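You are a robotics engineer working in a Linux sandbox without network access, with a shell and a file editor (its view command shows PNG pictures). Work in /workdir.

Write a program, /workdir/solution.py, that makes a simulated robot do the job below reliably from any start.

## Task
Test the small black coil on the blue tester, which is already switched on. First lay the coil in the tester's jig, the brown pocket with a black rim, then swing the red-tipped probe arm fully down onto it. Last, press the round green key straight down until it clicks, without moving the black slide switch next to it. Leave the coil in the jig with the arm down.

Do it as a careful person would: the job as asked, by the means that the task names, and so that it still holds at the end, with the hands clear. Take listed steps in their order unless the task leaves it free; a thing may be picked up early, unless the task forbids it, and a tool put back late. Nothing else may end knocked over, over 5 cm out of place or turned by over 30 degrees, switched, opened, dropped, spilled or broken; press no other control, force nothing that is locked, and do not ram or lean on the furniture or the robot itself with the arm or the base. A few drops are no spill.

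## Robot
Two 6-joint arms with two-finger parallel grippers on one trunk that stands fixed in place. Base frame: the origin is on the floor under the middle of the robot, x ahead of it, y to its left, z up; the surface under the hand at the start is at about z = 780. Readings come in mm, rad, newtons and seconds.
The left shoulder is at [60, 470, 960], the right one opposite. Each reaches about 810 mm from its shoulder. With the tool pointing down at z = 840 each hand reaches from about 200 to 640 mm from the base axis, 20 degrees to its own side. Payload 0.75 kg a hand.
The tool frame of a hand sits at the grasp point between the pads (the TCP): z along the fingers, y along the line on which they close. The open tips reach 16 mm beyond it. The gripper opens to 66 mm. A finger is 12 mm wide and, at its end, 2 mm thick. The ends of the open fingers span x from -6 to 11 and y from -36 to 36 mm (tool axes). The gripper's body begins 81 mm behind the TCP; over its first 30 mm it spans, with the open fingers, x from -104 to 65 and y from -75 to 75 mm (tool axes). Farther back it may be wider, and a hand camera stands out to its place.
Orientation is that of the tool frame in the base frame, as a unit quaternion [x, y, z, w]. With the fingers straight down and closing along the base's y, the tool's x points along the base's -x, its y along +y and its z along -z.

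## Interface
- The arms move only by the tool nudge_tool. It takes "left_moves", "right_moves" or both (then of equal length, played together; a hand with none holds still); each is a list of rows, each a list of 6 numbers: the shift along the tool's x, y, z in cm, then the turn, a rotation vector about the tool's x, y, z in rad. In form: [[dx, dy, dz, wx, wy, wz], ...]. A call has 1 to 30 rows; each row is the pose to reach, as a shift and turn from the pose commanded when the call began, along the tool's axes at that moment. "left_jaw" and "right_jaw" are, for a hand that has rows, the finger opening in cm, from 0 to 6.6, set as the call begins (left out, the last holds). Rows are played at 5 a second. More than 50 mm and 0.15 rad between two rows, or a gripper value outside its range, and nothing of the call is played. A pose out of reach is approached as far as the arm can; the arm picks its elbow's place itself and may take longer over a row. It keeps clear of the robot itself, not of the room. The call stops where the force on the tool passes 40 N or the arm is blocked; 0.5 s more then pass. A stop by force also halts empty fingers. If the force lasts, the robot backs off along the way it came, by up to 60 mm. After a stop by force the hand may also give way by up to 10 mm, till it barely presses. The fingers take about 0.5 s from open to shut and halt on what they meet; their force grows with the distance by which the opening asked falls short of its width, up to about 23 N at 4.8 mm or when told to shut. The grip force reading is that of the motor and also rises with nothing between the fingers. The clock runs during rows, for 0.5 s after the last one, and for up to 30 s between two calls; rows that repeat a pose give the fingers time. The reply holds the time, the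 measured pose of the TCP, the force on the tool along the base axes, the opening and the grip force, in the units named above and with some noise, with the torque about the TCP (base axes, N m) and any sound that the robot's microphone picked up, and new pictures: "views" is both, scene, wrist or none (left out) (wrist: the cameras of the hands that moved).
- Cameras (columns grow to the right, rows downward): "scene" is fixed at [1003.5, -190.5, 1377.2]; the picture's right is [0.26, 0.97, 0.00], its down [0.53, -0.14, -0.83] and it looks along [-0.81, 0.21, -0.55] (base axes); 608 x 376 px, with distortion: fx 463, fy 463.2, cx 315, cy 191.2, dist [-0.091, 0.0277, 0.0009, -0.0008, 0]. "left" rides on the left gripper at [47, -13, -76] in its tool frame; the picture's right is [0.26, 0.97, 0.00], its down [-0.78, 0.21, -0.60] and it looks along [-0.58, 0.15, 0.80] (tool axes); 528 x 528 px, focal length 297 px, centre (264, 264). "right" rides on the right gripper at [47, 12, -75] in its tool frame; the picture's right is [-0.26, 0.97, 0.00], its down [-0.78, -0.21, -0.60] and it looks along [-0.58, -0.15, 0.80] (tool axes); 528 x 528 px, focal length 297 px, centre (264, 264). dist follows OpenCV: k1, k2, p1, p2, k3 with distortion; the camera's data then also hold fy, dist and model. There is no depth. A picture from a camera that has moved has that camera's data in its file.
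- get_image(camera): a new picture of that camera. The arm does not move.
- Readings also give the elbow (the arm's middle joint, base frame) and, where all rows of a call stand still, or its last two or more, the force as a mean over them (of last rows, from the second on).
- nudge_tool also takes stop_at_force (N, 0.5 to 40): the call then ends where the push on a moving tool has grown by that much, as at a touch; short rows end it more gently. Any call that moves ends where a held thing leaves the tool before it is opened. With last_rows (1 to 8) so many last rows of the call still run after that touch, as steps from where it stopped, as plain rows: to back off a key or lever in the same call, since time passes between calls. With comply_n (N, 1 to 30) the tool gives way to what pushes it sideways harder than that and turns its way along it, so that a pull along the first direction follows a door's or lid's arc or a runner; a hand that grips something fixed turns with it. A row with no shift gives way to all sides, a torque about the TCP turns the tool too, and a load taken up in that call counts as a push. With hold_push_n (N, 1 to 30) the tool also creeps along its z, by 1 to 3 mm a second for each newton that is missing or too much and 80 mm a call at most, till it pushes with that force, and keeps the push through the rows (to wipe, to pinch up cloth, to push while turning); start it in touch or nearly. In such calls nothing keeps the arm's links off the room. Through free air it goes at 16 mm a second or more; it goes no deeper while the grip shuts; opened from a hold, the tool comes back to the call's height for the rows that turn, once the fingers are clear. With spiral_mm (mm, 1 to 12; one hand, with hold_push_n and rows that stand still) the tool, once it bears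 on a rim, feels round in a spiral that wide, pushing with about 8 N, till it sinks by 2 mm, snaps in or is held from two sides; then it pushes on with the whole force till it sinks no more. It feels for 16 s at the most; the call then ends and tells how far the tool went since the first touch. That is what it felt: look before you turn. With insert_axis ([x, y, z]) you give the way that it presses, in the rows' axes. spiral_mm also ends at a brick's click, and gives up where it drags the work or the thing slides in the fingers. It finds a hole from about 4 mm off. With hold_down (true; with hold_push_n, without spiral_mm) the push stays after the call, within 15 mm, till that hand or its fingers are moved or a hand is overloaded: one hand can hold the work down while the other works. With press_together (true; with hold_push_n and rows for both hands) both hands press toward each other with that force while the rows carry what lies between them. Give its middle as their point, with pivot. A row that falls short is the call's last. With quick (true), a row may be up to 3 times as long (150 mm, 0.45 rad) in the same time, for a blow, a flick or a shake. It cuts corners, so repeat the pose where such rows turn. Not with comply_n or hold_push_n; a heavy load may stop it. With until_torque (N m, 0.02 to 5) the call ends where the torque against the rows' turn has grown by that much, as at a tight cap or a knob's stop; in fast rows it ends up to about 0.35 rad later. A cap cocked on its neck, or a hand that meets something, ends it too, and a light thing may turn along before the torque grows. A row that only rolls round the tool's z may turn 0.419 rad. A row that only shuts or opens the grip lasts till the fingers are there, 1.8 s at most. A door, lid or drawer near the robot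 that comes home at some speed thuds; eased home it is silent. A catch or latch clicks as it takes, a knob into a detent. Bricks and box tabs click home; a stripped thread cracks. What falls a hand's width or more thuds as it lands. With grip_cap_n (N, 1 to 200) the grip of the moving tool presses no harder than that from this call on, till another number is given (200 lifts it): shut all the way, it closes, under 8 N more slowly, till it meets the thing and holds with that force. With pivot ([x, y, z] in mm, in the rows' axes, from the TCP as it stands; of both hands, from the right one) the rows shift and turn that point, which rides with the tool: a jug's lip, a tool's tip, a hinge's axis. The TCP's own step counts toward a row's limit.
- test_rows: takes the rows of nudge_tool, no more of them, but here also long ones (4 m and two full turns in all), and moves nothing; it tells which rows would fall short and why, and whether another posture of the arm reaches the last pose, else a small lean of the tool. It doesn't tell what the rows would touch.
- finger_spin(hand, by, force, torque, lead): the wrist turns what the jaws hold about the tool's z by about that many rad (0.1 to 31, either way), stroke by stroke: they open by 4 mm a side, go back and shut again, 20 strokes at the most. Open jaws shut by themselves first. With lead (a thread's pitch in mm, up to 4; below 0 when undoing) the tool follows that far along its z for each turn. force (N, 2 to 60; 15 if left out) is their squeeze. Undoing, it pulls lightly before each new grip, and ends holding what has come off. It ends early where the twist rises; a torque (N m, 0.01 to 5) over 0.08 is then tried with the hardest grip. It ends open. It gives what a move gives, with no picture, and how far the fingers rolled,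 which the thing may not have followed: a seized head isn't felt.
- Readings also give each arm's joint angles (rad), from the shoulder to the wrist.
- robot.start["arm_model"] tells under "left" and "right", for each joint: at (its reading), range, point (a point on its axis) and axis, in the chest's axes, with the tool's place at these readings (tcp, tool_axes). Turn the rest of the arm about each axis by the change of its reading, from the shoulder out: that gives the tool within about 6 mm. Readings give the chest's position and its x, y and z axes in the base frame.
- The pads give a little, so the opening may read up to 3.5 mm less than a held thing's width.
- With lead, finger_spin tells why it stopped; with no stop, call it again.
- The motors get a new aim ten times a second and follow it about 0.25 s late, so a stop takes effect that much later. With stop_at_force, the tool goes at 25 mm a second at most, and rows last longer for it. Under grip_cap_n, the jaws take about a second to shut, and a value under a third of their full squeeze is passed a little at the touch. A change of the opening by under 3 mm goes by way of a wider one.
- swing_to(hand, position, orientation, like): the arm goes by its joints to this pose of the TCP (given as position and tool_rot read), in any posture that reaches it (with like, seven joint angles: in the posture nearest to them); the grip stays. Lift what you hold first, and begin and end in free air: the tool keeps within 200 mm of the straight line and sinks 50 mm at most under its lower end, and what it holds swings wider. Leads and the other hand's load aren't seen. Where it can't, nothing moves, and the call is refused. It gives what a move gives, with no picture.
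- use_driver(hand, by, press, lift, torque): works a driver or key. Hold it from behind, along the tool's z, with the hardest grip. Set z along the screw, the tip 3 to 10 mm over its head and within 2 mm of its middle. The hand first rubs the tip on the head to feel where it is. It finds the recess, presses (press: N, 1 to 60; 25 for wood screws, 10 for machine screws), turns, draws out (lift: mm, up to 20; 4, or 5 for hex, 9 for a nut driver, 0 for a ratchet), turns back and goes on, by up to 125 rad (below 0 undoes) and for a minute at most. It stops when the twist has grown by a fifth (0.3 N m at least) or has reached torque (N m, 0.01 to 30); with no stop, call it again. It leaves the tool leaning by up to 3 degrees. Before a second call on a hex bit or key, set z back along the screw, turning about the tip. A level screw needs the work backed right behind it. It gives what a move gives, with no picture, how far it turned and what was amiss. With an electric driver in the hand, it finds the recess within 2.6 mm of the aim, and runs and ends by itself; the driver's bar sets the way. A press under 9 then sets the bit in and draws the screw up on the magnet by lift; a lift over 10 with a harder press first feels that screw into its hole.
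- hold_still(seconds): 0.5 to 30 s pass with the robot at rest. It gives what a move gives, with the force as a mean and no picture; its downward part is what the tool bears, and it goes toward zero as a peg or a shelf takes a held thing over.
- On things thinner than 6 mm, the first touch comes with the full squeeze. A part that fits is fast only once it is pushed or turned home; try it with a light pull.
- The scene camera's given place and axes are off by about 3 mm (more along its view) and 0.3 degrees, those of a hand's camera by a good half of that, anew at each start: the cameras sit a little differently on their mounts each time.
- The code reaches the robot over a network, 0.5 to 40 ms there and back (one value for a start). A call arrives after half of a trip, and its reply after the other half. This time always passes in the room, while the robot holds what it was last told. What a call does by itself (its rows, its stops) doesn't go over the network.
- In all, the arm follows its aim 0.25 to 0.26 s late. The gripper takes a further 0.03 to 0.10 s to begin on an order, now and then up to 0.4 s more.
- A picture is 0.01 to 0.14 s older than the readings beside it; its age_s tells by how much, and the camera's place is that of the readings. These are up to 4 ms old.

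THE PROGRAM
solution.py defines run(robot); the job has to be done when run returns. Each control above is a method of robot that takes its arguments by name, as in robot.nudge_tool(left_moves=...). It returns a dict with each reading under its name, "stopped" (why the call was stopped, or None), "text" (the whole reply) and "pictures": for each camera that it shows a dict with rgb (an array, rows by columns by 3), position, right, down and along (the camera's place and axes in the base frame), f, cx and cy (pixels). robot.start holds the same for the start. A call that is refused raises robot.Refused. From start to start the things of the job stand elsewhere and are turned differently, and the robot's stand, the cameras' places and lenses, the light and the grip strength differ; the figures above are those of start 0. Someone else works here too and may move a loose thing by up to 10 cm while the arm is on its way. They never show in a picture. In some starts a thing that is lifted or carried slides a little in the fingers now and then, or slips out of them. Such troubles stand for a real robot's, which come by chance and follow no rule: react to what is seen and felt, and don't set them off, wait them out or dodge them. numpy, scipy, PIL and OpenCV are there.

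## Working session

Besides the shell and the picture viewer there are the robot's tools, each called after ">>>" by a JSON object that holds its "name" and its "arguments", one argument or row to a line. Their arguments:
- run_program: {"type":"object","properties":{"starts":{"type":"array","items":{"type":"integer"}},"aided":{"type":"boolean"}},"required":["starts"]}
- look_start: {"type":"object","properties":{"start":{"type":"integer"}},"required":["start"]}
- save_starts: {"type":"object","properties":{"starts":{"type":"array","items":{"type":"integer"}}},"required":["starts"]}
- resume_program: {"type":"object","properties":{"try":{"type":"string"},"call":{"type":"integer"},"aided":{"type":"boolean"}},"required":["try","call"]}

Start 0 reads:
t: 0.0
left_position: [310.8, 171.3, 1094.7]
left_tool_rot: [-0.001, 1.0, 0.005, -0.003]
left_ft_force: [-0.3, -0.3, -0.4]
left_torque: [-0.05, 0.07, -0.02]
left_gripper_width: 66.0
left_grasp_force: 0.0
left_joint angles: [0.873, 0.122, 0.0, 1.3, 0.0, 1.731, 0.874]
left_elbow: [122.2, 397.0, 1250.0]
right_position: [272.4, -99.8, 1080.4]
right_tool_rot: [-0.001, 1.0, -0.005, -0.003]
right_ft_force: [-0.4, 0.3, -0.5]
right_torque: [-0.02, 0.01, 0.02]
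right_gripper_width: 66.0
right_grasp_force: 0.2
right_joint angles: [1.049, 0.253, 0.0, 1.169, 0.002, 1.731, 1.047]
right_elbow: [126.3, -355.0, 1235.9]
chest position: [-0.0, 0.2, 960.0]
chest axes: [[1.0, 0.0, 0.0], [0.0, 1.0, 0.0], [0.0, 0.0, 1.0]]
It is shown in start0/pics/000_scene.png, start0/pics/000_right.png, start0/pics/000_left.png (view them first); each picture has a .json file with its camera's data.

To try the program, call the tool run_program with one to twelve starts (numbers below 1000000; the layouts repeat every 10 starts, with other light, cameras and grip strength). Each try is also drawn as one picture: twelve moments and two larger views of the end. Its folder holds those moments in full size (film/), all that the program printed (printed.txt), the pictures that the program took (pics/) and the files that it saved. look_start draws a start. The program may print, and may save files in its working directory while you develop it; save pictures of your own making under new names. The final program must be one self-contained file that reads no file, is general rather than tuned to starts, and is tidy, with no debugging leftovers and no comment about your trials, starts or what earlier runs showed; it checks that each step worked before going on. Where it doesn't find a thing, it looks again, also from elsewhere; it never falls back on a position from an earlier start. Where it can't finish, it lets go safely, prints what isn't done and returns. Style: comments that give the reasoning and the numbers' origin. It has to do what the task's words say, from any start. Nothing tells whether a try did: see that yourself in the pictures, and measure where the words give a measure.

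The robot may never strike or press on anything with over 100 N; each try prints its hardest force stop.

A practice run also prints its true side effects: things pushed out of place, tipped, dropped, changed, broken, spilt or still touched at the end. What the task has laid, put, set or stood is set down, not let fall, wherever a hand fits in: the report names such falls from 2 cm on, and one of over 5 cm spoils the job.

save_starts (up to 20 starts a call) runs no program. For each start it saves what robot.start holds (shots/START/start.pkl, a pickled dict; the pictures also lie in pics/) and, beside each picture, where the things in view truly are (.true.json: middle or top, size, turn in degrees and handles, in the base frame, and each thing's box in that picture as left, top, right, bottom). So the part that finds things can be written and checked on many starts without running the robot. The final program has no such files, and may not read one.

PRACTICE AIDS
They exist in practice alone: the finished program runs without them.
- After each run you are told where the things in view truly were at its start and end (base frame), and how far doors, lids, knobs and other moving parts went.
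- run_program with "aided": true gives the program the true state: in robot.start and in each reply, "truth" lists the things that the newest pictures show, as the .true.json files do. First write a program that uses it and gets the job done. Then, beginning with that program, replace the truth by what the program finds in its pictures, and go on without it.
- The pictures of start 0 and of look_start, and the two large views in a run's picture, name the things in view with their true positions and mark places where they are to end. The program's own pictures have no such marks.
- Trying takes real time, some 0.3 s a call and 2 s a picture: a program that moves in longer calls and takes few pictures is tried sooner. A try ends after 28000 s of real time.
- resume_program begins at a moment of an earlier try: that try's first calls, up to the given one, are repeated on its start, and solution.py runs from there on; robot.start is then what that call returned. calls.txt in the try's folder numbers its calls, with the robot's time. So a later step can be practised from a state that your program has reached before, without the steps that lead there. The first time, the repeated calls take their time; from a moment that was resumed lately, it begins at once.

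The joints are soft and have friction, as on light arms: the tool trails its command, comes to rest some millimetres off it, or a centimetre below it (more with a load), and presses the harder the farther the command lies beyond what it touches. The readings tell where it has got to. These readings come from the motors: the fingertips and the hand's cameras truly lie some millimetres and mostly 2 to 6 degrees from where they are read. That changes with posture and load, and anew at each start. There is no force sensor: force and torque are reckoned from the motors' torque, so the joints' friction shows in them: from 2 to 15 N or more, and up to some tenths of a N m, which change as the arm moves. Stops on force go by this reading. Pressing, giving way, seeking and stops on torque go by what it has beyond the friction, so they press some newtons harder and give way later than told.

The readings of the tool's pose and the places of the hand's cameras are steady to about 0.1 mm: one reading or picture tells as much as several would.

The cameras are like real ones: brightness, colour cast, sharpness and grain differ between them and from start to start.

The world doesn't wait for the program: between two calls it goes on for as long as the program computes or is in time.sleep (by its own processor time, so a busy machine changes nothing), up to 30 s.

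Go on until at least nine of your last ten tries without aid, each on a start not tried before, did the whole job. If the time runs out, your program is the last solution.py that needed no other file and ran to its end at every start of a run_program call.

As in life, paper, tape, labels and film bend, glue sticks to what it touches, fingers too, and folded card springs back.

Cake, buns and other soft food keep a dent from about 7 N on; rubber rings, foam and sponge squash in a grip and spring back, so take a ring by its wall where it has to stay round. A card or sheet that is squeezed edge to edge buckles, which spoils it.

```bash
cd /workdir; ls -laR . | head -50; cat start0/pics/*.json; nproc; python3 -c "import sys, cv2, scipy, numpy; print(sys.version, cv2.__version__, scipy.__version__, numpy.__version__)"
```

```text
.:
total 16
drwxr-xr-x  4 agent agent 4096 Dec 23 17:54 .
drwxr-xr-x 22 root  root  4096 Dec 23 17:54 ..
drwxr-xr-x  2 agent agent 4096 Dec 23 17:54 pics
drwxr-xr-x  3 agent agent 4096 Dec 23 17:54 start0

./pics:
total 8
drwxr-xr-x 2 agent agent 4096 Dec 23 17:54 .
drwxr-xr-x 4 agent agent 4096 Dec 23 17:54 ..

./start0:
total 12
drwxr-xr-x 3 agent agent 4096 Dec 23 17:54 .
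drwxr-xr-x 4 agent agent 4096 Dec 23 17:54 ..
drwxr-xr-x 2 agent agent 4096 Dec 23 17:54 pics

./start0/pics:
total 1124
drwxr-xr-x 2 agent agent   4096 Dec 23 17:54 .
drwxr-xr-x 3 agent agent   4096 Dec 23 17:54 ..
-rw-r--r-- 1 agent agent    194 Jan  1  1970 000_left.json
-rw-r--r-- 1 agent agent 386593 Jan  1  1970 000_left.png
-rw-r--r-- 1 agent agent    198 Jan  1  1970 000_right.json
-rw-r--r-- 1 agent agent 427819 Jan  1  1970 000_right.png
-rw-r--r-- 1 agent agent    273 Jan  1  1970 000_scene.json
-rw-r--r-- 1 agent agent 308900 Jan  1  1970 000_scene.png
{"position": [264.6, 157.8, 1169.4], "right": [-0.2567, 0.9664, 0.0107], "down": [0.78, 0.2007, 0.5927], "along": [0.5706, 0.1606, -0.8053], "f": 296.6, "cx": 264.0, "cy": 264.0, "age_s": 0.032}{"position": [226.2, -88.2, 1155.2], "right": [0.2558, 0.9667, -0.0122], "down": [0.7797, -0.1989, 0.5937], "along": [0.5716, -0.1614, -0.8045], "f": 296.6, "cx": 264.0, "cy": 264.0, "age_s": 0.035}{"position": [1003.5, -190.5, 1377.2], "right": [0.255, 0.9669, 0.0], "down": [0.5326, -0.1405, -0.8346], "along": [-0.807, 0.2128, -0.5508], "f": 463.0, "cx": 315.0, "cy": 191.2, "fy": 463.2, "dist": [-0.091, 0.0277, 0.0009, -0.0008, 0], "model": "radial", "age_s": 0.112}2
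3.13.15 (main, Aug  5 2026, 12:25:43) [GCC 15.3.0] 4.12.0 1.16.1 2.3.5
```

View /workdir/start0/pics/000_scene.png

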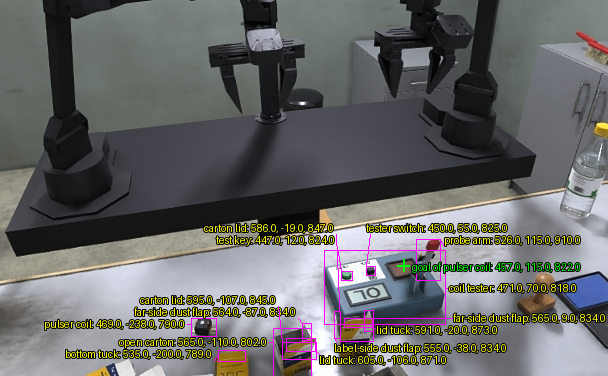

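View /workdir/start0/pics/000_right.png

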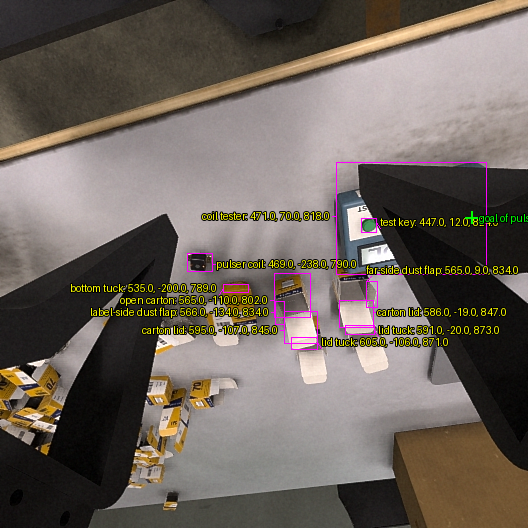

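View /workdir/start0/pics/000_left.png

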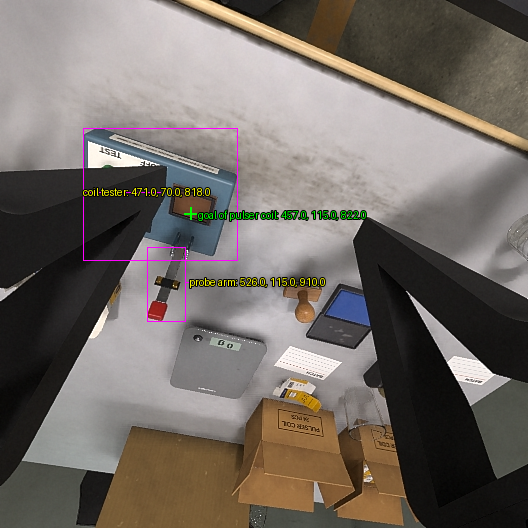

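>>> {"name": "save_starts", "arguments": {
  "starts": [0,1,2,3,4,5,6,7,8,9,10,11,12,13,14,15,16,17,18,19]
}}

```text
shots/0: start.pkl, pics/000_scene.true.json, pics/000_right.true.json, pics/000_left.true.json
shots/1: start.pkl, pics/000_scene.true.json, pics/000_right.true.json, pics/000_left.true.json
shots/2: start.pkl, pics/000_scene.true.json, pics/000_right.true.json, pics/000_left.true.json
shots/3: start.pkl, pics/000_scene.true.json, pics/000_right.true.json, pics/000_left.true.json
shots/4: start.pkl, pics/000_scene.true.json, pics/000_right.true.json, pics/000_left.true.json
shots/5: start.pkl, pics/000_scene.true.json, pics/000_right.true.json, pics/000_left.true.json
shots/6: start.pkl, pics/000_scene.true.json, pics/000_right.true.json, pics/000_left.true.json
shots/7: start.pkl, pics/000_scene.true.json, pics/000_right.true.json, pics/000_left.true.json
shots/8: start.pkl, pics/000_scene.true.json, pics/000_right.true.json, pics/000_left.true.json
shots/9: start.pkl, pics/000_scene.true.json, pics/000_right.true.json, pics/000_left.true.json
shots/10: start.pkl, pics/000_scene.true.json, pics/000_right.true.json, pics/000_left.true.json
shots/11: start.pkl, pics/000_scene.true.json, pics/000_right.true.json, pics/000_left.true.json
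shots/12: start.pkl, pics/000_scene.true.json, pics/000_right.true.json, pics/000_left.true.json
shots/13: start.pkl, pics/000_scene.true.json, pics/000_right.true.json, pics/000_left.true.json
shots/14: start.pkl, pics/000_scene.true.json, pics/000_right.true.json, pics/000_left.true.json
shots/15: start.pkl, pics/000_scene.true.json, pics/000_right.true.json, pics/000_left.true.json
shots/16: start.pkl, pics/000_scene.true.json, pics/000_right.true.json, pics/000_left.true.json
shots/17: start.pkl, pics/000_scene.true.json, pics/000_right.true.json, pics/000_left.true.json
shots/18: start.pkl, pics/000_scene.true.json, pics/000_right.true.json, pics/000_left.true.json
shots/19: start.pkl, pics/000_scene.true.json, pics/000_right.true.json, pics/000_left.true.json
```

```bash
cd /workdir; ls -R shots/0; cat shots/0/pics/000_scene.true.json; echo; python3 -c "
import pickle, numpy as np
s=pickle.load(open('shots/0/start.pkl','rb'))
for k,v in s.items():
    if k=='pictures':
        for c,p in v.items(): print(c,{a:(b if a!='rgb' else b.shape) for a,b in p.items()})
    else: print(k,':',v)
"
```

```text
shots/0:
pics
start.pkl

shots/0/pics:
000_left.json
000_left.png
000_left.true.json
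000_right.json
000_right.png
000_right.true.json
000_scene.json
000_scene.png
000_scene.true.json
{"time_s": 0.0, "things": [{"name": "pulser coil", "centre": [469.0, -238.0, 790.0], "size": [38.0, 24.0, 20.0], "yaw": 68.0, "tilt": 0, "foot_top_z": [780.0, 800.0], "box": [191, 318, 216, 336]}, {"name": "tester jig", "top": [457.0, 115.0, 822.0], "size": [45.0, 33.0], "yaw": -90.0}, {"name": "probe arm", "centre": [526.0, 115.0, 910.0], "handles": [[534.0, 115.0, 937.0]], "moves": "turns", "axis": [0.0, 1.0, 0.0], "pivot": [511.0, 115.0, 850.0], "now": 105.0, "shut_open": [0.0, 105.0], "box": [416, 239, 440, 280]}, {"name": "test key", "centre": [447.0, 12.0, 824.0], "moves": "slides", "axis": [0.0, 0.0, -1.0], "now": -0.0, "shut_open": [0.0, 4.0], "box": [341, 271, 352, 280]}, {"name": "tester switch", "centre": [450.0, 55.0, 825.0], "moves": "slides", "axis": [1.0, 0.0, 0.0], "now": 16.0, "shut_open": [0.0, 16.0], "box": [366, 266, 375, 275]}, {"name": "coil tester", "centre": [471.0, 70.0, 818.0], "size": [180.0, 120.0, 76.0], "yaw": -90.0, "tilt": 0, "foot_top_z": [780.0, 856.0], "box": [324, 250, 445, 324]}, {"name": "label-side dust flap", "centre": [555.0, -38.0, 834.0], "handles": [[556.0, -40.0, 840.0]], "moves": "turns", "axis": [-0.99, 0.16, 0.0], "pivot": [557.0, -37.0, 823.0], "now": -11.5, "shut_open": [90.0, 0.0], "box": [334, 311, 340, 338]}, {"name": "far-side dust flap", "centre": [564.0, -87.0, 834.0], "handles": [[563.0, -86.0, 840.0]], "moves": "turns", "axis": [0.99, 0.1, 0.0], "pivot": [563.0, -88.0, 823.0], "now": -6.1, "shut_open": [90.0, 0.0], "box": [302, 323, 311, 340]}, {"name": "label-side dust flap", "centre": [566.0, -134.0, 834.0], "handles": [[568.0, -135.0, 840.0]], "moves": "turns", "axis": [-0.99, -0.1, 0.0], "pivot": [567.0, -132.0, 823.0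], "now": -11.9, "shut_open": [90.0, 0.0]}, {"name": "lid tuck", "centre": [591.0, -20.0, 873.0], "handles": [[592.0, -20.0, 877.0]], "moves": "turns", "axis": [-0.16, -0.99, 0.0], "pivot": [592.0, -20.0, 867.0], "now": 15.3, "shut_open": [90.0, 0.0], "box": [344, 318, 372, 327]}, {"name": "lid tuck", "centre": [605.0, -106.0, 871.0], "handles": [[606.0, -106.0, 874.0]], "moves": "turns", "axis": [0.1, -0.99, 0.0], "pivot": [605.0, -106.0, 864.0], "now": 15.3, "shut_open": [90.0, 0.0], "box": [286, 338, 315, 351]}, {"name": "far-side dust flap", "centre": [565.0, 9.0, 834.0], "handles": [[564.0, 11.0, 840.0]], "moves": "turns", "axis": [0.99, -0.16, 0.0], "pivot": [563.0, 7.0, 823.0], "now": -14.8, "shut_open": [90.0, 0.0], "box": [364, 310, 373, 331]}, {"name": "carton lid", "centre": [586.0, -19.0, 847.0], "handles": [[590.0, -20.0, 858.0]], "moves": "turns", "axis": [-0.16, -0.99, 0.0], "pivot": [582.0, -18.0, 825.0], "now": -14.3, "shut_open": [90.0, 0.0], "box": [340, 324, 373, 341]}, {"name": "carton lid", "centre": [595.0, -107.0, 845.0], "handles": [[601.0, -106.0, 856.0]], "moves": "turns", "axis": [0.1, -0.99, 0.0], "pivot": [587.0, -108.0, 825.0], "now": -24.4, "shut_open": [90.0, 0.0], "box": [282, 342, 316, 359]}, {"name": "bottom tuck", "centre": [535.0, -200.0, 789.0], "handles": [[531.0, -199.0, 789.0]], "moves": "turns", "axis": [-0.1, -1.0, 0.0], "pivot": [542.0, -200.0, 789.0], "now": 0.0, "shut_open": [90.0, 0.0], "box": [218, 350, 245, 361]}, {"name": "open carton", "centre": [565.0, -110.0, 802.0], "size": [45.0, 45.0, 45.0], "yaw": -84.0, "tilt": 0, "foot_top_z": [780.0, 825.0], "box": [273, 328, 311, 378]}]}
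stopped : None
text : t: 0.0
left_position: [310.8, 171.3, 1094.7]
left_tool_rot: [-0.001, 1.0, 0.005, -0.003]
left_ft_force: [-0.3, -0.3, -0.4]
left_torque: [-0.05, 0.07, -0.02]
left_gripper_width: 66.0
left_grasp_force: 0.0
left_joint angles: [0.873, 0.122, 0.0, 1.3, 0.0, 1.731, 0.874]
left_elbow: [122.2, 397.0, 1250.0]
right_position: [272.4, -99.8, 1080.4]
right_tool_rot: [-0.001, 1.0, -0.005, -0.003]
right_ft_force: [-0.4, 0.3, -0.5]
right_torque: [-0.02, 0.01, 0.02]
right_gripper_width: 66.0
right_grasp_force: 0.2
right_joint angles: [1.049, 0.253, 0.0, 1.169, 0.002, 1.731, 1.047]
right_elbow: [126.3, -355.0, 1235.9]
chest position: [-0.0, 0.2, 960.0]
chest axes: [[1.0, 0.0, 0.0], [0.0, 1.0, 0.0], [0.0, 0.0, 1.0]]
t : 0.0
left_position : [310.8, 171.3, 1094.7]
left_tool_rot : [-0.001, 1.0, 0.005, -0.003]
left_ft_force : [-0.3, -0.3, -0.4]
left_torque : [-0.05, 0.07, -0.02]
left_gripper_width : 66.0
left_grasp_force : 0.0
left_joint angles : [0.873, 0.122, 0.0, 1.3, 0.0, 1.731, 0.874]
left_elbow : [122.2, 397.0, 1250.0]
right_position : [272.4, -99.8, 1080.4]
right_tool_rot : [-0.001, 1.0, -0.005, -0.003]
right_ft_force : [-0.4, 0.3, -0.5]
right_torque : [-0.02, 0.01, 0.02]
right_gripper_width : 66.0
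right_grasp_force : 0.2
right_joint angles : [1.049, 0.253, 0.0, 1.169, 0.002, 1.731, 1.047]
right_elbow : [126.3, -355.0, 1235.9]
chest position : [-0.0, 0.2, 960.0]
chest axes : [[1.0, 0.0, 0.0], [0.0, 1.0, 0.0], [0.0, 0.0, 1.0]]
scene {'position': array([1003.5, -190.5, 1377.2]), 'right': array([0.255 , 0.9669, 0.    ]), 'down': array([ 0.5326, -0.1405, -0.8346]), 'along': array([-0.807 ,  0.2128, -0.5508]), 'f': 463.0, 'cx': 315.0, 'cy': 191.2, 'fy': 463.2, 'dist': array([-0.091 ,  0.0277,  0.0009, -0.0008,  0.    ]), 'model': 'radial', 'age_s': 0.112, 'rgb': (376, 608, 3)}
right {'position': array([ 226.2,  -88.2, 1155.2]), 'right': array([ 0.2558,  0.9667, -0.0122]), 'down': array([ 0.7797, -0.1989,  0.5937]), 'along': array([ 0.5716, -0.1614, -0.8045]), 'f': 296.6, 'cx': 264.0, 'cy': 264.0, 'age_s': 0.035, 'rgb': (528, 528, 3)}
left {'position': array([ 264.6,  157.8, 1169.4]), 'right': array([-0.2567,  0.9664,  0.0107]), 'down': array([0.78  , 0.2007, 0.5927]), 'along': array([ 0.5706,  0.1606, -0.8053]), 'f': 296.6, 'cx': 264.0, 'cy': 264.0, 'age_s': 0.032, 'rgb': (528, 528, 3)}
arm_model : {'left': {'at': [0.87284, 0.1227, 0.0, 1.30097, -0.00052, 1.73084, 0.87371], 'range': [[-3.05433, 3.05433], [-1.81514, 1.22173], [0.0, 0.0], [0.03491, 3.10669], [-3.05433, 3.05433], [-1.8326, 2.19911], [-3.05433, 3.05433]], 'point': [[60.0, 470.0, -48.0], [60.0, 470.0, 0.0], [60.0, 470.0, 0.0], [121.6, 396.6, 290.5], [248.7, 245.0, 319.8], [312.3, 169.2, 334.4], [311.5, 170.3, 229.7]], 'axis': [[0.0, 0.0, -1.0], [0.7662, 0.6427, 0.0], [0.0, 0.0, 0.0], [0.7662, 0.6427, 0.0], [-0.6357, 0.7579, -0.1466], [0.7661, 0.6427, 0.0005], [0.0079, -0.0102, 0.9999]], 'slides': [False, False, False, False, False, False, False], 'tcp': [310.8, 171.3, 134.7], 'tool_axes': [[-1.0, -0.0018, 0.0071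], [-0.0017, 0.9999, 0.0102], [-0.0071, 0.0102, -0.9999]]}, 'right': {'at': [1.04947, 0.2522, 0.0, 1.16955, 0.00122, 1.73224, 1.0479], 'range': [[-3.05433, 3.05433], [-1.81514, 1.22173], [0.0, 0.0], [0.03491, 3.10669], [-3.05433, 3.05433], [-1.8326, 2.19911], [-3.05433, 3.05433]], 'point': [[60.0, -470.0, -48.1], [60.0, -470.0, 0.0], [60.0, -470.0, 0.0], [126.0, -355.1, 275.6], [224.5, -183.6, 305.3], [273.8, -97.8, 320.2], [273.0, -98.9, 215.5]], 'axis': [[0.0, 0.0, 1.0], [-0.8672, 0.498, 0.0], [0.0, 0.0, 0.0], [-0.8672, 0.498, 0.0], [0.4925, 0.8575, 0.1485], [-0.8672, 0.4979, 0.0012], [-0.0071, -0.0101, -0.9999]], 'slides': [False, False, False, False, False, False, False], 'tcp': [272.4, -99.8, 120.5], 'tool_axes': [[-1.0, -0.0009, 0.0064], [-0.001, 0.9999, -0.0101], [-0.0063, -0.0101, -0.9999]]}}
```

```bash
cd /workdir; mkdir -p dev; cat > dev/summ.py <<'E'
import json,pickle,numpy as np
from PIL import Image
for s in range(20):
    th={}
    vis={}
    for c in ['scene','left','right']:
        for t in json.load(open(f'shots/{s}/pics/000_{c}.true.json'))['things']:
            th[t['name']]=t
            if 'box' in t: vis.setdefault(t['name'],[]).append(c[0])
    st=pickle.load(open(f'shots/{s}/start.pkl','rb'))
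    print(s, 'L',st['left_position'],'R',st['right_position'], 'scene',st['pictures']['scene']['position'], st['pictures']['scene']['rgb'].shape, st['pictures']['scene']['f'], st['pictures']['left']['f'], st['chest position'])
    for n in ['pulser coil','tester jig','probe arm','test key','tester switch','coil tester']:
        t=th.get(n)
        if t: print('   ',n,{k:v for k,v in t.items() if k not in('name','box','moves')},vis.get(n))
    print('   others',sorted(set(th)-{'pulser coil','tester jig','probe arm','test key','tester switch','coil tester'}))
for c in ['scene','left','right']:
    ims=[Image.open(f'shots/{s}/pics/000_{c}.png') for s in range(12)]
    w=max(i.size[0] for i in ims);h=max(i.size[1] for i in ims)
    nc=3 if c=='scene' else 4
    M=Image.new('RGB',(w*nc,h*(12//nc)))
    for i,im in enumerate(ims): M.paste(im,((i%nc)*w,(i//nc)*h))
    M.save(f'dev/m_{c}.png')
E
python3 dev/summ.py
```

```text
0 L [310.8, 171.3, 1094.7] R [272.4, -99.8, 1080.4] scene [1003.5 -190.5 1377.2] (376, 608, 3) 463.0 296.6 [-0.0, 0.2, 960.0]
    pulser coil {'centre': [469.0, -238.0, 790.0], 'size': [38.0, 24.0, 20.0], 'yaw': 68.0, 'tilt': 0, 'foot_top_z': [780.0, 800.0]} ['s', 'r']
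    tester jig {'top': [457.0, 115.0, 822.0], 'size': [45.0, 33.0], 'yaw': -90.0} None
    probe arm {'centre': [526.0, 115.0, 910.0], 'handles': [[534.0, 115.0, 937.0]], 'axis': [0.0, 1.0, 0.0], 'pivot': [511.0, 115.0, 850.0], 'now': 105.0, 'shut_open': [0.0, 105.0]} ['s', 'l']
    test key {'centre': [447.0, 12.0, 824.0], 'axis': [0.0, 0.0, -1.0], 'now': -0.0, 'shut_open': [0.0, 4.0]} ['s', 'r']
    tester switch {'centre': [450.0, 55.0, 825.0], 'axis': [1.0, 0.0, 0.0], 'now': 16.0, 'shut_open': [0.0, 16.0]} ['s']
    coil tester {'centre': [471.0, 70.0, 818.0], 'size': [180.0, 120.0, 76.0], 'yaw': -90.0, 'tilt': 0, 'foot_top_z': [780.0, 856.0]} ['s', 'l', 'r']
   others ['bottom tuck', 'carton lid', 'far-side dust flap', 'label-side dust flap', 'lid tuck', 'open carton']
1 L [258.9, 131.9, 1110.4] R [326.6, -136.4, 1043.3] scene [-139.2 -400.7 1500.6] (376, 608, 3) 454.2 296.6 [-0.1, -0.0, 960.0]
    pulser coil {'centre': [277.0, -114.0, 790.0], 'size': [38.0, 24.0, 20.0], 'yaw': 38.0, 'tilt': 0, 'foot_top_z': [780.0, 800.0]} ['s', 'l', 'r']
    tester jig {'top': [407.0, 65.0, 822.0], 'size': [45.0, 33.0], 'yaw': -90.0} None
    probe arm {'centre': [476.0, 65.0, 910.0], 'handles': [[484.0, 65.0, 937.0]], 'axis': [0.0, 1.0, 0.0], 'pivot': [461.0, 65.0, 850.0], 'now': 105.0, 'shut_open': [0.0, 105.0]} ['s', 'l']
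    test key {'centre': [397.0, -38.0, 824.0], 'axis': [0.0, 0.0, -1.0], 'now': -0.0, 'shut_open': [0.0, 4.0]} ['s', 'l', 'r']
    tester switch {'centre': [400.0, 5.0, 825.0], 'axis': [1.0, 0.0, 0.0], 'now': 16.0, 'shut_open': [0.0, 16.0]} ['s', 'r']
    coil tester {'centre': [421.0, 20.0, 818.0], 'size': [180.0, 120.0, 76.0], 'yaw': -90.0, 'tilt': 0, 'foot_top_z': [780.0, 856.0]} ['s', 'l', 'r']
   others ['carton lid', 'far-side dust flap', 'label-side dust flap', 'lid tuck', 'open carton']
2 L [350.4, 228.0, 1074.8] R [278.8, -79.4, 1095.3] scene [ 617.2 -300.9 1602.4] (376, 608, 3) 477.5 296.6 [0.1, 0.1, 959.9]
    pulser coil {'centre': [277.0, -199.0, 790.0], 'size': [38.0, 24.0, 20.0], 'yaw': -120.0, 'tilt': 0, 'foot_top_z': [780.0, 800.0]} ['s', 'r']
    tester jig {'top': [407.0, 115.0, 822.0], 'size': [45.0, 33.0], 'yaw': -90.0} None
    probe arm {'centre': [476.0, 115.0, 910.0], 'handles': [[484.0, 115.0, 937.0]], 'axis': [0.0, 1.0, 0.0], 'pivot': [461.0, 115.0, 850.0], 'now': 105.0, 'shut_open': [0.0, 105.0]} ['s']
    test key {'centre': [397.0, 12.0, 824.0], 'axis': [0.0, 0.0, -1.0], 'now': -0.0, 'shut_open': [0.0, 4.0]} ['s', 'l', 'r']
    tester switch {'centre': [400.0, 55.0, 825.0], 'axis': [1.0, 0.0, 0.0], 'now': 16.0, 'shut_open': [0.0, 16.0]} ['s', 'l']
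    coil tester {'centre': [421.0, 70.0, 818.0], 'size': [180.0, 120.0, 76.0], 'yaw': -90.0, 'tilt': 0, 'foot_top_z': [780.0, 856.0]} ['s', 'l', 'r']
   others ['carton lid', 'far-side dust flap', 'label-side dust flap', 'lid', 'lid tuck', 'rubber stamp']
3 L [362.1, 208.7, 1043.1] R [288.0, -36.2, 1042.1] scene [ 687.6 -274.1 1599.3] (376, 608, 3) 456.2 296.6 [0.0, 0.0, 960.1]
    pulser coil {'centre': [418.0, -129.0, 790.0], 'size': [38.0, 24.0, 20.0], 'yaw': -149.0, 'tilt': 0, 'foot_top_z': [780.0, 800.0]} ['s', 'r']
    tester jig {'top': [457.0, 165.0, 822.0], 'size': [45.0, 33.0], 'yaw': -90.0} None
    probe arm {'centre': [526.0, 165.0, 910.0], 'handles': [[534.0, 165.0, 937.0]], 'axis': [0.0, 1.0, 0.0], 'pivot': [511.0, 165.0, 850.0], 'now': 105.0, 'shut_open': [0.0, 105.0]} ['s', 'l', 'r']
    test key {'centre': [447.0, 62.0, 824.0], 'axis': [0.0, 0.0, -1.0], 'now': -0.0, 'shut_open': [0.0, 4.0]} ['s', 'l']
    tester switch {'centre': [450.0, 105.0, 825.0], 'axis': [1.0, 0.0, 0.0], 'now': 16.0, 'shut_open': [0.0, 16.0]} ['s']
    coil tester {'centre': [471.0, 120.0, 818.0], 'size': [180.0, 120.0, 76.0], 'yaw': -90.0, 'tilt': 0, 'foot_top_z': [780.0, 856.0]} ['s', 'l', 'r']
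   others ['carton lid', 'far-side dust flap', 'label-side dust flap', 'lid tuck', 'open carton', 'rubber stamp']
4 L [364.7, 306.0, 1080.4] R [342.2, -90.0, 1041.8] scene [ 887.4   -7.8 1540.6] (376, 608, 3) 477.5 296.6 [-0.0, -0.2, 959.8]
    pulser coil {'centre': [420.0, -212.0, 790.0], 'size': [38.0, 24.0, 20.0], 'yaw': 52.0, 'tilt': 0, 'foot_top_z': [780.0, 800.0]} ['s', 'r']
    tester jig {'top': [407.0, 165.0, 822.0], 'size': [45.0, 33.0], 'yaw': -90.0} None
    probe arm {'centre': [476.0, 165.0, 910.0], 'handles': [[484.0, 165.0, 937.0]], 'axis': [0.0, 1.0, 0.0], 'pivot': [461.0, 165.0, 850.0], 'now': 105.0, 'shut_open': [0.0, 105.0]} ['s', 'l']
    test key {'centre': [397.0, 62.0, 824.0], 'axis': [0.0, 0.0, -1.0], 'now': -0.0, 'shut_open': [0.0, 4.0]} ['s', 'l', 'r']
    tester switch {'centre': [400.0, 105.0, 825.0], 'axis': [1.0, 0.0, 0.0], 'now': 16.0, 'shut_open': [0.0, 16.0]} ['s', 'l', 'r']
   others ['bottom tuck', 'carton lid', 'far-side dust flap', 'label-side dust flap', 'lid tuck', 'open carton']
5 L [302.0, 185.3, 1125.4] R [286.0, -45.4, 1042.4] scene [ 890.7  196.7 1395.8] (376, 608, 3) 477.5 296.6 [0.1, 0.0, 960.1]
    pulser coil {'centre': [432.0, -64.0, 790.0], 'size': [38.0, 24.0, 20.0], 'yaw': -121.0, 'tilt': 0, 'foot_top_z': [780.0, 800.0]} ['s', 'l', 'r']
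    tester jig {'top': [407.0, 115.0, 822.0], 'size': [45.0, 33.0], 'yaw': -90.0} None
    probe arm {'centre': [476.0, 115.0, 910.0], 'handles': [[484.0, 115.0, 937.0]], 'axis': [0.0, 1.0, 0.0], 'pivot': [461.0, 115.0, 850.0], 'now': 105.0, 'shut_open': [0.0, 105.0]} ['s', 'l']
    test key {'centre': [397.0, 12.0, 824.0], 'axis': [0.0, 0.0, -1.0], 'now': -0.0, 'shut_open': [0.0, 4.0]} ['s', 'l', 'r']
    tester switch {'centre': [400.0, 55.0, 825.0], 'axis': [1.0, 0.0, 0.0], 'now': 16.0, 'shut_open': [0.0, 16.0]} ['s', 'l']
    coil tester {'centre': [421.0, 70.0, 818.0], 'size': [180.0, 120.0, 76.0], 'yaw': -90.0, 'tilt': 0, 'foot_top_z': [780.0, 856.0]} ['s', 'l', 'r']
   others ['carton lid', 'far-side dust flap', 'label-side dust flap', 'lid tuck', 'open carton']
6 L [355.4, 221.5, 1044.2] R [284.1, -58.4, 1082.7] scene [ 937.3 -241.  1362.2] (376, 608, 3) 462.1 296.6 [-0.1, 0.2, 960.0]
    pulser coil {'centre': [406.0, -213.0, 790.0], 'size': [38.0, 24.0, 20.0], 'yaw': -8.0, 'tilt': 0, 'foot_top_z': [780.0, 800.0]} ['s', 'r']
    tester jig {'top': [407.0, 115.0, 822.0], 'size': [45.0, 33.0], 'yaw': -90.0} None
    probe arm {'centre': [476.0, 115.0, 910.0], 'handles': [[484.0, 115.0, 937.0]], 'axis': [0.0, 1.0, 0.0], 'pivot': [461.0, 115.0, 850.0], 'now': 105.0, 'shut_open': [0.0, 105.0]} ['s', 'r']
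    test key {'centre': [397.0, 12.0, 824.0], 'axis': [0.0, 0.0, -1.0], 'now': -0.0, 'shut_open': [0.0, 4.0]} ['s', 'l', 'r']
    tester switch {'centre': [400.0, 55.0, 825.0], 'axis': [1.0, 0.0, 0.0], 'now': 16.0, 'shut_open': [0.0, 16.0]} ['s', 'l']
    coil tester {'centre': [421.0, 70.0, 818.0], 'size': [180.0, 120.0, 76.0], 'yaw': -90.0, 'tilt': 0, 'foot_top_z': [780.0, 856.0]} ['s', 'l', 'r']
   others ['carton lid', 'far-side dust flap', 'label-side dust flap', 'lid tuck', 'open carton', 'rubber stamp']
7 L [268.2, 111.4, 1076.1] R [339.1, -101.9, 1042.8] scene [ 974.3  -33.1 1843.2] (376, 608, 3) 477.5 296.6 [0.1, -0.2, 960.0]
    pulser coil {'centre': [283.0, -142.0, 790.0], 'size': [38.0, 24.0, 20.0], 'yaw': 57.0, 'tilt': 0, 'foot_top_z': [780.0, 800.0]} ['s', 'l', 'r']
    tester jig {'top': [407.0, 65.0, 822.0], 'size': [45.0, 33.0], 'yaw': -90.0} None
    probe arm {'centre': [476.0, 65.0, 910.0], 'handles': [[484.0, 65.0, 937.0]], 'axis': [0.0, 1.0, 0.0], 'pivot': [461.0, 65.0, 850.0], 'now': 105.0, 'shut_open': [0.0, 105.0]} ['s', 'l']
    test key {'centre': [397.0, -38.0, 824.0], 'axis': [0.0, 0.0, -1.0], 'now': -0.0, 'shut_open': [0.0, 4.0]} ['s', 'r']
    tester switch {'centre': [400.0, 5.0, 825.0], 'axis': [1.0, 0.0, 0.0], 'now': 16.0, 'shut_open': [0.0, 16.0]} ['s', 'l', 'r']
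    coil tester {'centre': [421.0, 20.0, 818.0], 'size': [180.0, 120.0, 76.0], 'yaw': -90.0, 'tilt': 0, 'foot_top_z': [780.0, 856.0]} ['s', 'l', 'r']
   others ['carton lid', 'far-side dust flap', 'label-side dust flap', 'lid tuck', 'open carton']
8 L [294.7, 196.1, 1135.6] R [280.1, -76.0, 1063.6] scene [ 672.  -353.7 1528.4] (376, 608, 3) 417.1 296.6 [-0.2, -0.2, 959.9]
    pulser coil {'centre': [406.0, -161.0, 790.0], 'size': [38.0, 24.0, 20.0], 'yaw': -50.0, 'tilt': 0, 'foot_top_z': [780.0, 800.0]} ['s', 'r']
    tester jig {'top': [407.0, 115.0, 822.0], 'size': [45.0, 33.0], 'yaw': -90.0} None
    probe arm {'centre': [476.0, 115.0, 910.0], 'handles': [[484.0, 115.0, 937.0]], 'axis': [0.0, 1.0, 0.0], 'pivot': [461.0, 115.0, 850.0], 'now': 105.0, 'shut_open': [0.0, 105.0]} ['s', 'l', 'r']
    test key {'centre': [397.0, 12.0, 824.0], 'axis': [0.0, 0.0, -1.0], 'now': -0.0, 'shut_open': [0.0, 4.0]} ['s', 'l', 'r']
    tester switch {'centre': [400.0, 55.0, 825.0], 'axis': [1.0, 0.0, 0.0], 'now': 16.0, 'shut_open': [0.0, 16.0]} ['s', 'l']
    coil tester {'centre': [421.0, 70.0, 818.0], 'size': [180.0, 120.0, 76.0], 'yaw': -90.0, 'tilt': 0, 'foot_top_z': [780.0, 856.0]} ['s', 'l', 'r']
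   others ['carton lid', 'far-side dust flap', 'label-side dust flap', 'lid tuck', 'open carton']
9 L [309.0, 173.5, 1067.6] R [334.6, -116.6, 1042.6] scene [ 999.1 -173.3 1793.5] (376, 608, 3) 477.5 296.6 [0.1, -0.2, 960.0]
    pulser coil {'centre': [339.0, -152.0, 790.0], 'size': [38.0, 24.0, 20.0], 'yaw': 87.0, 'tilt': 0, 'foot_top_z': [780.0, 800.0]} ['s', 'r']
    tester jig {'top': [407.0, 65.0, 822.0], 'size': [45.0, 33.0], 'yaw': -90.0} None
    probe arm {'centre': [476.0, 65.0, 910.0], 'handles': [[484.0, 65.0, 937.0]], 'axis': [0.0, 1.0, 0.0], 'pivot': [461.0, 65.0, 850.0], 'now': 105.0, 'shut_open': [0.0, 105.0]} ['s', 'r']
    test key {'centre': [397.0, -38.0, 824.0], 'axis': [0.0, 0.0, -1.0], 'now': -0.0, 'shut_open': [0.0, 4.0]} ['s', 'l', 'r']
    tester switch {'centre': [400.0, 5.0, 825.0], 'axis': [1.0, 0.0, 0.0], 'now': 16.0, 'shut_open': [0.0, 16.0]} ['s', 'l', 'r']
    coil tester {'centre': [421.0, 20.0, 818.0], 'size': [180.0, 120.0, 76.0], 'yaw': -90.0, 'tilt': 0, 'foot_top_z': [780.0, 856.0]} ['s', 'l', 'r']
   others ['carton lid', 'far-side dust flap', 'label-side dust flap', 'lid tuck', 'open carton']
10 L [352.8, 225.6, 1069.7] R [282.4, -68.8, 1094.0] scene [ 983.6 -300.5 1372.4] (376, 608, 3) 445.7 296.6 [-0.0, 0.1, 960.1]
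    pulser coil {'centre': [469.0, -238.0, 790.0], 'size': [38.0, 24.0, 20.0], 'yaw': 68.0, 'tilt': 0, 'foot_top_z': [780.0, 800.0]} ['s', 'r']
    tester jig {'top': [457.0, 115.0, 822.0], 'size': [45.0, 33.0], 'yaw': -90.0} None
    probe arm {'centre': [526.0, 115.0, 910.0], 'handles': [[534.0, 115.0, 937.0]], 'axis': [0.0, 1.0, 0.0], 'pivot': [511.0, 115.0, 850.0], 'now': 105.0, 'shut_open': [0.0, 105.0]} ['s']
    test key {'centre': [447.0, 12.0, 824.0], 'axis': [0.0, 0.0, -1.0], 'now': -0.0, 'shut_open': [0.0, 4.0]} ['s', 'l', 'r']
    tester switch {'centre': [450.0, 55.0, 825.0], 'axis': [1.0, 0.0, 0.0], 'now': 16.0, 'shut_open': [0.0, 16.0]} ['s', 'l']
    coil tester {'centre': [471.0, 70.0, 818.0], 'size': [180.0, 120.0, 76.0], 'yaw': -90.0, 'tilt': 0, 'foot_top_z': [780.0, 856.0]} ['s', 'l', 'r']
   others ['carton lid', 'far-side dust flap', 'label-side dust flap', 'lid', 'lid tuck', 'rubber stamp']
11 L [303.3, 184.4, 1081.9] R [261.7, -125.4, 1081.2] scene [ 603.1  378.8 1560.3] (376, 608, 3) 477.5 296.6 [-0.1, -0.0, 960.1]
    pulser coil {'centre': [277.0, -114.0, 790.0], 'size': [38.0, 24.0, 20.0], 'yaw': 38.0, 'tilt': 0, 'foot_top_z': [780.0, 800.0]} ['s', 'r']
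    tester jig {'top': [407.0, 65.0, 822.0], 'size': [45.0, 33.0], 'yaw': -90.0} None
    probe arm {'centre': [476.0, 65.0, 910.0], 'handles': [[484.0, 65.0, 937.0]], 'axis': [0.0, 1.0, 0.0], 'pivot': [461.0, 65.0, 850.0], 'now': 105.0, 'shut_open': [0.0, 105.0]} ['s']
    test key {'centre': [397.0, -38.0, 824.0], 'axis': [0.0, 0.0, -1.0], 'now': -0.0, 'shut_open': [0.0, 4.0]} ['s', 'l']
    tester switch {'centre': [400.0, 5.0, 825.0], 'axis': [1.0, 0.0, 0.0], 'now': 16.0, 'shut_open': [0.0, 16.0]} ['s', 'l']
    coil tester {'centre': [421.0, 20.0, 818.0], 'size': [180.0, 120.0, 76.0], 'yaw': -90.0, 'tilt': 0, 'foot_top_z': [780.0, 856.0]} ['s', 'l', 'r']
   others ['carton lid', 'far-side dust flap', 'label-side dust flap', 'lid tuck', 'open carton', 'rubber stamp']
12 L [361.0, 211.6, 1043.8] R [327.8, -133.3, 1043.1] scene [ 697.3 -425.5 1468.7] (376, 608, 3) 477.4 296.6 [-0.1, 0.0, 960.1]
    pulser coil {'centre': [277.0, -199.0, 790.0], 'size': [38.0, 24.0, 20.0], 'yaw': -120.0, 'tilt': 0, 'foot_top_z': [780.0, 800.0]} ['s', 'r']
    tester jig {'top': [407.0, 115.0, 822.0], 'size': [45.0, 33.0], 'yaw': -90.0} None
    probe arm {'centre': [476.0, 115.0, 910.0], 'handles': [[484.0, 115.0, 937.0]], 'axis': [0.0, 1.0, 0.0], 'pivot': [461.0, 115.0, 850.0], 'now': 105.0, 'shut_open': [0.0, 105.0]} ['s']
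    test key {'centre': [397.0, 12.0, 824.0], 'axis': [0.0, 0.0, -1.0], 'now': -0.0, 'shut_open': [0.0, 4.0]} ['s', 'l', 'r']
    tester switch {'centre': [400.0, 55.0, 825.0], 'axis': [1.0, 0.0, 0.0], 'now': 16.0, 'shut_open': [0.0, 16.0]} ['s', 'l', 'r']
    coil tester {'centre': [421.0, 70.0, 818.0], 'size': [180.0, 120.0, 76.0], 'yaw': -90.0, 'tilt': 0, 'foot_top_z': [780.0, 856.0]} ['s', 'l', 'r']
   others ['bottom tuck', 'carton lid', 'far-side dust flap', 'label-side dust flap', 'lid tuck', 'rubber stamp']
13 L [333.3, 252.5, 1102.8] R [289.0, -27.8, 1041.7] scene [ 946.7 -148.7 1398.9] (376, 608, 3) 477.5 296.6 [0.1, 0.0, 960.0]
    pulser coil {'centre': [418.0, -129.0, 790.0], 'size': [38.0, 24.0, 20.0], 'yaw': -149.0, 'tilt': 0, 'foot_top_z': [780.0, 800.0]} ['s', 'r']
    tester jig {'top': [457.0, 165.0, 822.0], 'size': [45.0, 33.0], 'yaw': -90.0} None
    probe arm {'centre': [526.0, 165.0, 910.0], 'handles': [[534.0, 165.0, 937.0]], 'axis': [0.0, 1.0, 0.0], 'pivot': [511.0, 165.0, 850.0], 'now': 105.0, 'shut_open': [0.0, 105.0]} ['s', 'l', 'r']
    test key {'centre': [447.0, 62.0, 824.0], 'axis': [0.0, 0.0, -1.0], 'now': -0.0, 'shut_open': [0.0, 4.0]} ['s']
    tester switch {'centre': [450.0, 105.0, 825.0], 'axis': [1.0, 0.0, 0.0], 'now': 16.0, 'shut_open': [0.0, 16.0]} ['s']
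    coil tester {'centre': [471.0, 120.0, 818.0], 'size': [180.0, 120.0, 76.0], 'yaw': -90.0, 'tilt': 0, 'foot_top_z': [780.0, 856.0]} ['s', 'l', 'r']
   others ['bottom tuck', 'carton lid', 'far-side dust flap', 'label-side dust flap', 'lid tuck', 'open carton']
14 L [309.2, 173.7, 1090.0] R [286.5, -40.6, 1041.7] scene [ 659.7 -538.9 1468.1] (376, 608, 3) 401.8 296.6 [0.1, 0.1, 959.9]
    pulser coil {'centre': [420.0, -212.0, 790.0], 'size': [38.0, 24.0, 20.0], 'yaw': 52.0, 'tilt': 0, 'foot_top_z': [780.0, 800.0]} ['s']
    tester jig {'top': [407.0, 165.0, 822.0], 'size': [45.0, 33.0], 'yaw': -90.0} None
    probe arm {'centre': [476.0, 165.0, 910.0], 'handles': [[484.0, 165.0, 937.0]], 'axis': [0.0, 1.0, 0.0], 'pivot': [461.0, 165.0, 850.0], 'now': 105.0, 'shut_open': [0.0, 105.0]} ['s', 'l', 'r']
    test key {'centre': [397.0, 62.0, 824.0], 'axis': [0.0, 0.0, -1.0], 'now': -0.0, 'shut_open': [0.0, 4.0]} ['s', 'l']
    tester switch {'centre': [400.0, 105.0, 825.0], 'axis': [1.0, 0.0, 0.0], 'now': 16.0, 'shut_open': [0.0, 16.0]} ['s', 'l']
    coil tester {'centre': [421.0, 120.0, 818.0], 'size': [180.0, 120.0, 76.0], 'yaw': -90.0, 'tilt': 0, 'foot_top_z': [780.0, 856.0]} ['s', 'l', 'r']
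   others ['carton lid', 'far-side dust flap', 'label-side dust flap', 'lid tuck', 'open carton']
15 L [287.2, 208.0, 1145.5] R [283.0, -63.9, 1093.6] scene [ 530.2  591.8 1421.8] (376, 608, 3) 477.5 296.6 [-0.1, 0.1, 960.1]
    pulser coil {'centre': [432.0, -64.0, 790.0], 'size': [38.0, 24.0, 20.0], 'yaw': -121.0, 'tilt': 0, 'foot_top_z': [780.0, 800.0]} ['s', 'l', 'r']
    tester jig {'top': [407.0, 115.0, 822.0], 'size': [45.0, 33.0], 'yaw': -90.0} None
    probe arm {'centre': [476.0, 115.0, 910.0], 'handles': [[484.0, 115.0, 937.0]], 'axis': [0.0, 1.0, 0.0], 'pivot': [461.0, 115.0, 850.0], 'now': 105.0, 'shut_open': [0.0, 105.0]} ['s', 'l']
    test key {'centre': [397.0, 12.0, 824.0], 'axis': [0.0, 0.0, -1.0], 'now': -0.0, 'shut_open': [0.0, 4.0]} ['s', 'l', 'r']
    tester switch {'centre': [400.0, 55.0, 825.0], 'axis': [1.0, 0.0, 0.0], 'now': 16.0, 'shut_open': [0.0, 16.0]} ['s', 'l']
    coil tester {'centre': [421.0, 70.0, 818.0], 'size': [180.0, 120.0, 76.0], 'yaw': -90.0, 'tilt': 0, 'foot_top_z': [780.0, 856.0]} ['s', 'l', 'r']
   others ['carton lid', 'far-side dust flap', 'label-side dust flap', 'lid tuck', 'open carton']
16 L [317.5, 158.8, 1092.3] R [342.4, -90.2, 1042.1] scene [ 790.3 -143.1 1561.9] (376, 608, 3) 460.0 296.6 [-0.0, -0.2, 960.0]
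    pulser coil {'centre': [406.0, -213.0, 790.0], 'size': [38.0, 24.0, 20.0], 'yaw': -8.0, 'tilt': 0, 'foot_top_z': [780.0, 800.0]} ['s', 'r']
    tester jig {'top': [407.0, 115.0, 822.0], 'size': [45.0, 33.0], 'yaw': -90.0} None
    probe arm {'centre': [476.0, 115.0, 910.0], 'handles': [[484.0, 115.0, 937.0]], 'axis': [0.0, 1.0, 0.0], 'pivot': [461.0, 115.0, 850.0], 'now': 105.0, 'shut_open': [0.0, 105.0]} ['s', 'l']
    test key {'centre': [397.0, 12.0, 824.0], 'axis': [0.0, 0.0, -1.0], 'now': -0.0, 'shut_open': [0.0, 4.0]} ['s', 'l', 'r']
    tester switch {'centre': [400.0, 55.0, 825.0], 'axis': [1.0, 0.0, 0.0], 'now': 16.0, 'shut_open': [0.0, 16.0]} ['s', 'l', 'r']
    coil tester {'centre': [421.0, 70.0, 818.0], 'size': [180.0, 120.0, 76.0], 'yaw': -90.0, 'tilt': 0, 'foot_top_z': [780.0, 856.0]} ['s', 'l', 'r']
   others ['bottom tuck', 'carton lid', 'far-side dust flap', 'label-side dust flap', 'lid tuck', 'open carton']
17 L [312.2, 167.6, 1043.9] R [336.3, -111.0, 1042.8] scene [ 593.3 -293.  1601.5] (376, 608, 3) 477.5 296.6 [0.2, -0.2, 959.9]
    pulser coil {'centre': [283.0, -142.0, 790.0], 'size': [38.0, 24.0, 20.0], 'yaw': 57.0, 'tilt': 0, 'foot_top_z': [780.0, 800.0]} ['s', 'r']
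    tester jig {'top': [407.0, 65.0, 822.0], 'size': [45.0, 33.0], 'yaw': -90.0} None
    probe arm {'centre': [476.0, 65.0, 910.0], 'handles': [[484.0, 65.0, 937.0]], 'axis': [0.0, 1.0, 0.0], 'pivot': [461.0, 65.0, 850.0], 'now': 105.0, 'shut_open': [0.0, 105.0]} ['s', 'l']
    test key {'centre': [397.0, -38.0, 824.0], 'axis': [0.0, 0.0, -1.0], 'now': -0.0, 'shut_open': [0.0, 4.0]} ['s', 'l', 'r']
    tester switch {'centre': [400.0, 5.0, 825.0], 'axis': [1.0, 0.0, 0.0], 'now': 16.0, 'shut_open': [0.0, 16.0]} ['s', 'r']
    coil tester {'centre': [421.0, 20.0, 818.0], 'size': [180.0, 120.0, 76.0], 'yaw': -90.0, 'tilt': 0, 'foot_top_z': [780.0, 856.0]} ['s', 'l', 'r']
   others ['carton lid', 'far-side dust flap', 'label-side dust flap', 'lid tuck', 'open carton']
18 L [263.5, 120.6, 1071.3] R [331.2, -125.7, 1043.5] scene [ 936.9 -165.  1376.3] (376, 608, 3) 477.5 296.6 [0.0, -0.1, 960.0]
    pulser coil {'centre': [406.0, -161.0, 790.0], 'size': [38.0, 24.0, 20.0], 'yaw': -50.0, 'tilt': 0, 'foot_top_z': [780.0, 800.0]} ['s', 'l', 'r']
    tester jig {'top': [407.0, 115.0, 822.0], 'size': [45.0, 33.0], 'yaw': -90.0} None
    probe arm {'centre': [476.0, 115.0, 910.0], 'handles': [[484.0, 115.0, 937.0]], 'axis': [0.0, 1.0, 0.0], 'pivot': [461.0, 115.0, 850.0], 'now': 105.0, 'shut_open': [0.0, 105.0]} ['s', 'l']
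    test key {'centre': [397.0, 12.0, 824.0], 'axis': [0.0, 0.0, -1.0], 'now': -0.0, 'shut_open': [0.0, 4.0]} ['s', 'r']
    tester switch {'centre': [400.0, 55.0, 825.0], 'axis': [1.0, 0.0, 0.0], 'now': 16.0, 'shut_open': [0.0, 16.0]} ['s', 'l', 'r']
   others ['bottom tuck', 'carton lid', 'far-side dust flap', 'label-side dust flap', 'lid tuck', 'open carton']
19 L [265.1, 119.3, 1103.3] R [327.5, -134.9, 1043.1] scene [ 738.  -667.4 1757.1] (376, 608, 3) 477.5 296.6 [0.1, -0.1, 959.9]
    pulser coil {'centre': [339.0, -152.0, 790.0], 'size': [38.0, 24.0, 20.0], 'yaw': 87.0, 'tilt': 0, 'foot_top_z': [780.0, 800.0]} ['s', 'l', 'r']
    tester jig {'top': [407.0, 65.0, 822.0], 'size': [45.0, 33.0], 'yaw': -90.0} None
    probe arm {'centre': [476.0, 65.0, 910.0], 'handles': [[484.0, 65.0, 937.0]], 'axis': [0.0, 1.0, 0.0], 'pivot': [461.0, 65.0, 850.0], 'now': 105.0, 'shut_open': [0.0, 105.0]} ['s', 'l']
    test key {'centre': [397.0, -38.0, 824.0], 'axis': [0.0, 0.0, -1.0], 'now': -0.0, 'shut_open': [0.0, 4.0]} ['s', 'l', 'r']
    tester switch {'centre': [400.0, 5.0, 825.0], 'axis': [1.0, 0.0, 0.0], 'now': 16.0, 'shut_open': [0.0, 16.0]} ['s', 'l', 'r']
    coil tester {'centre': [421.0, 20.0, 818.0], 'size': [180.0, 120.0, 76.0], 'yaw': -90.0, 'tilt': 0, 'foot_top_z': [780.0, 856.0]} ['s', 'l', 'r']
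   others ['carton lid', 'far-side dust flap', 'label-side dust flap', 'lid tuck', 'open carton']
```

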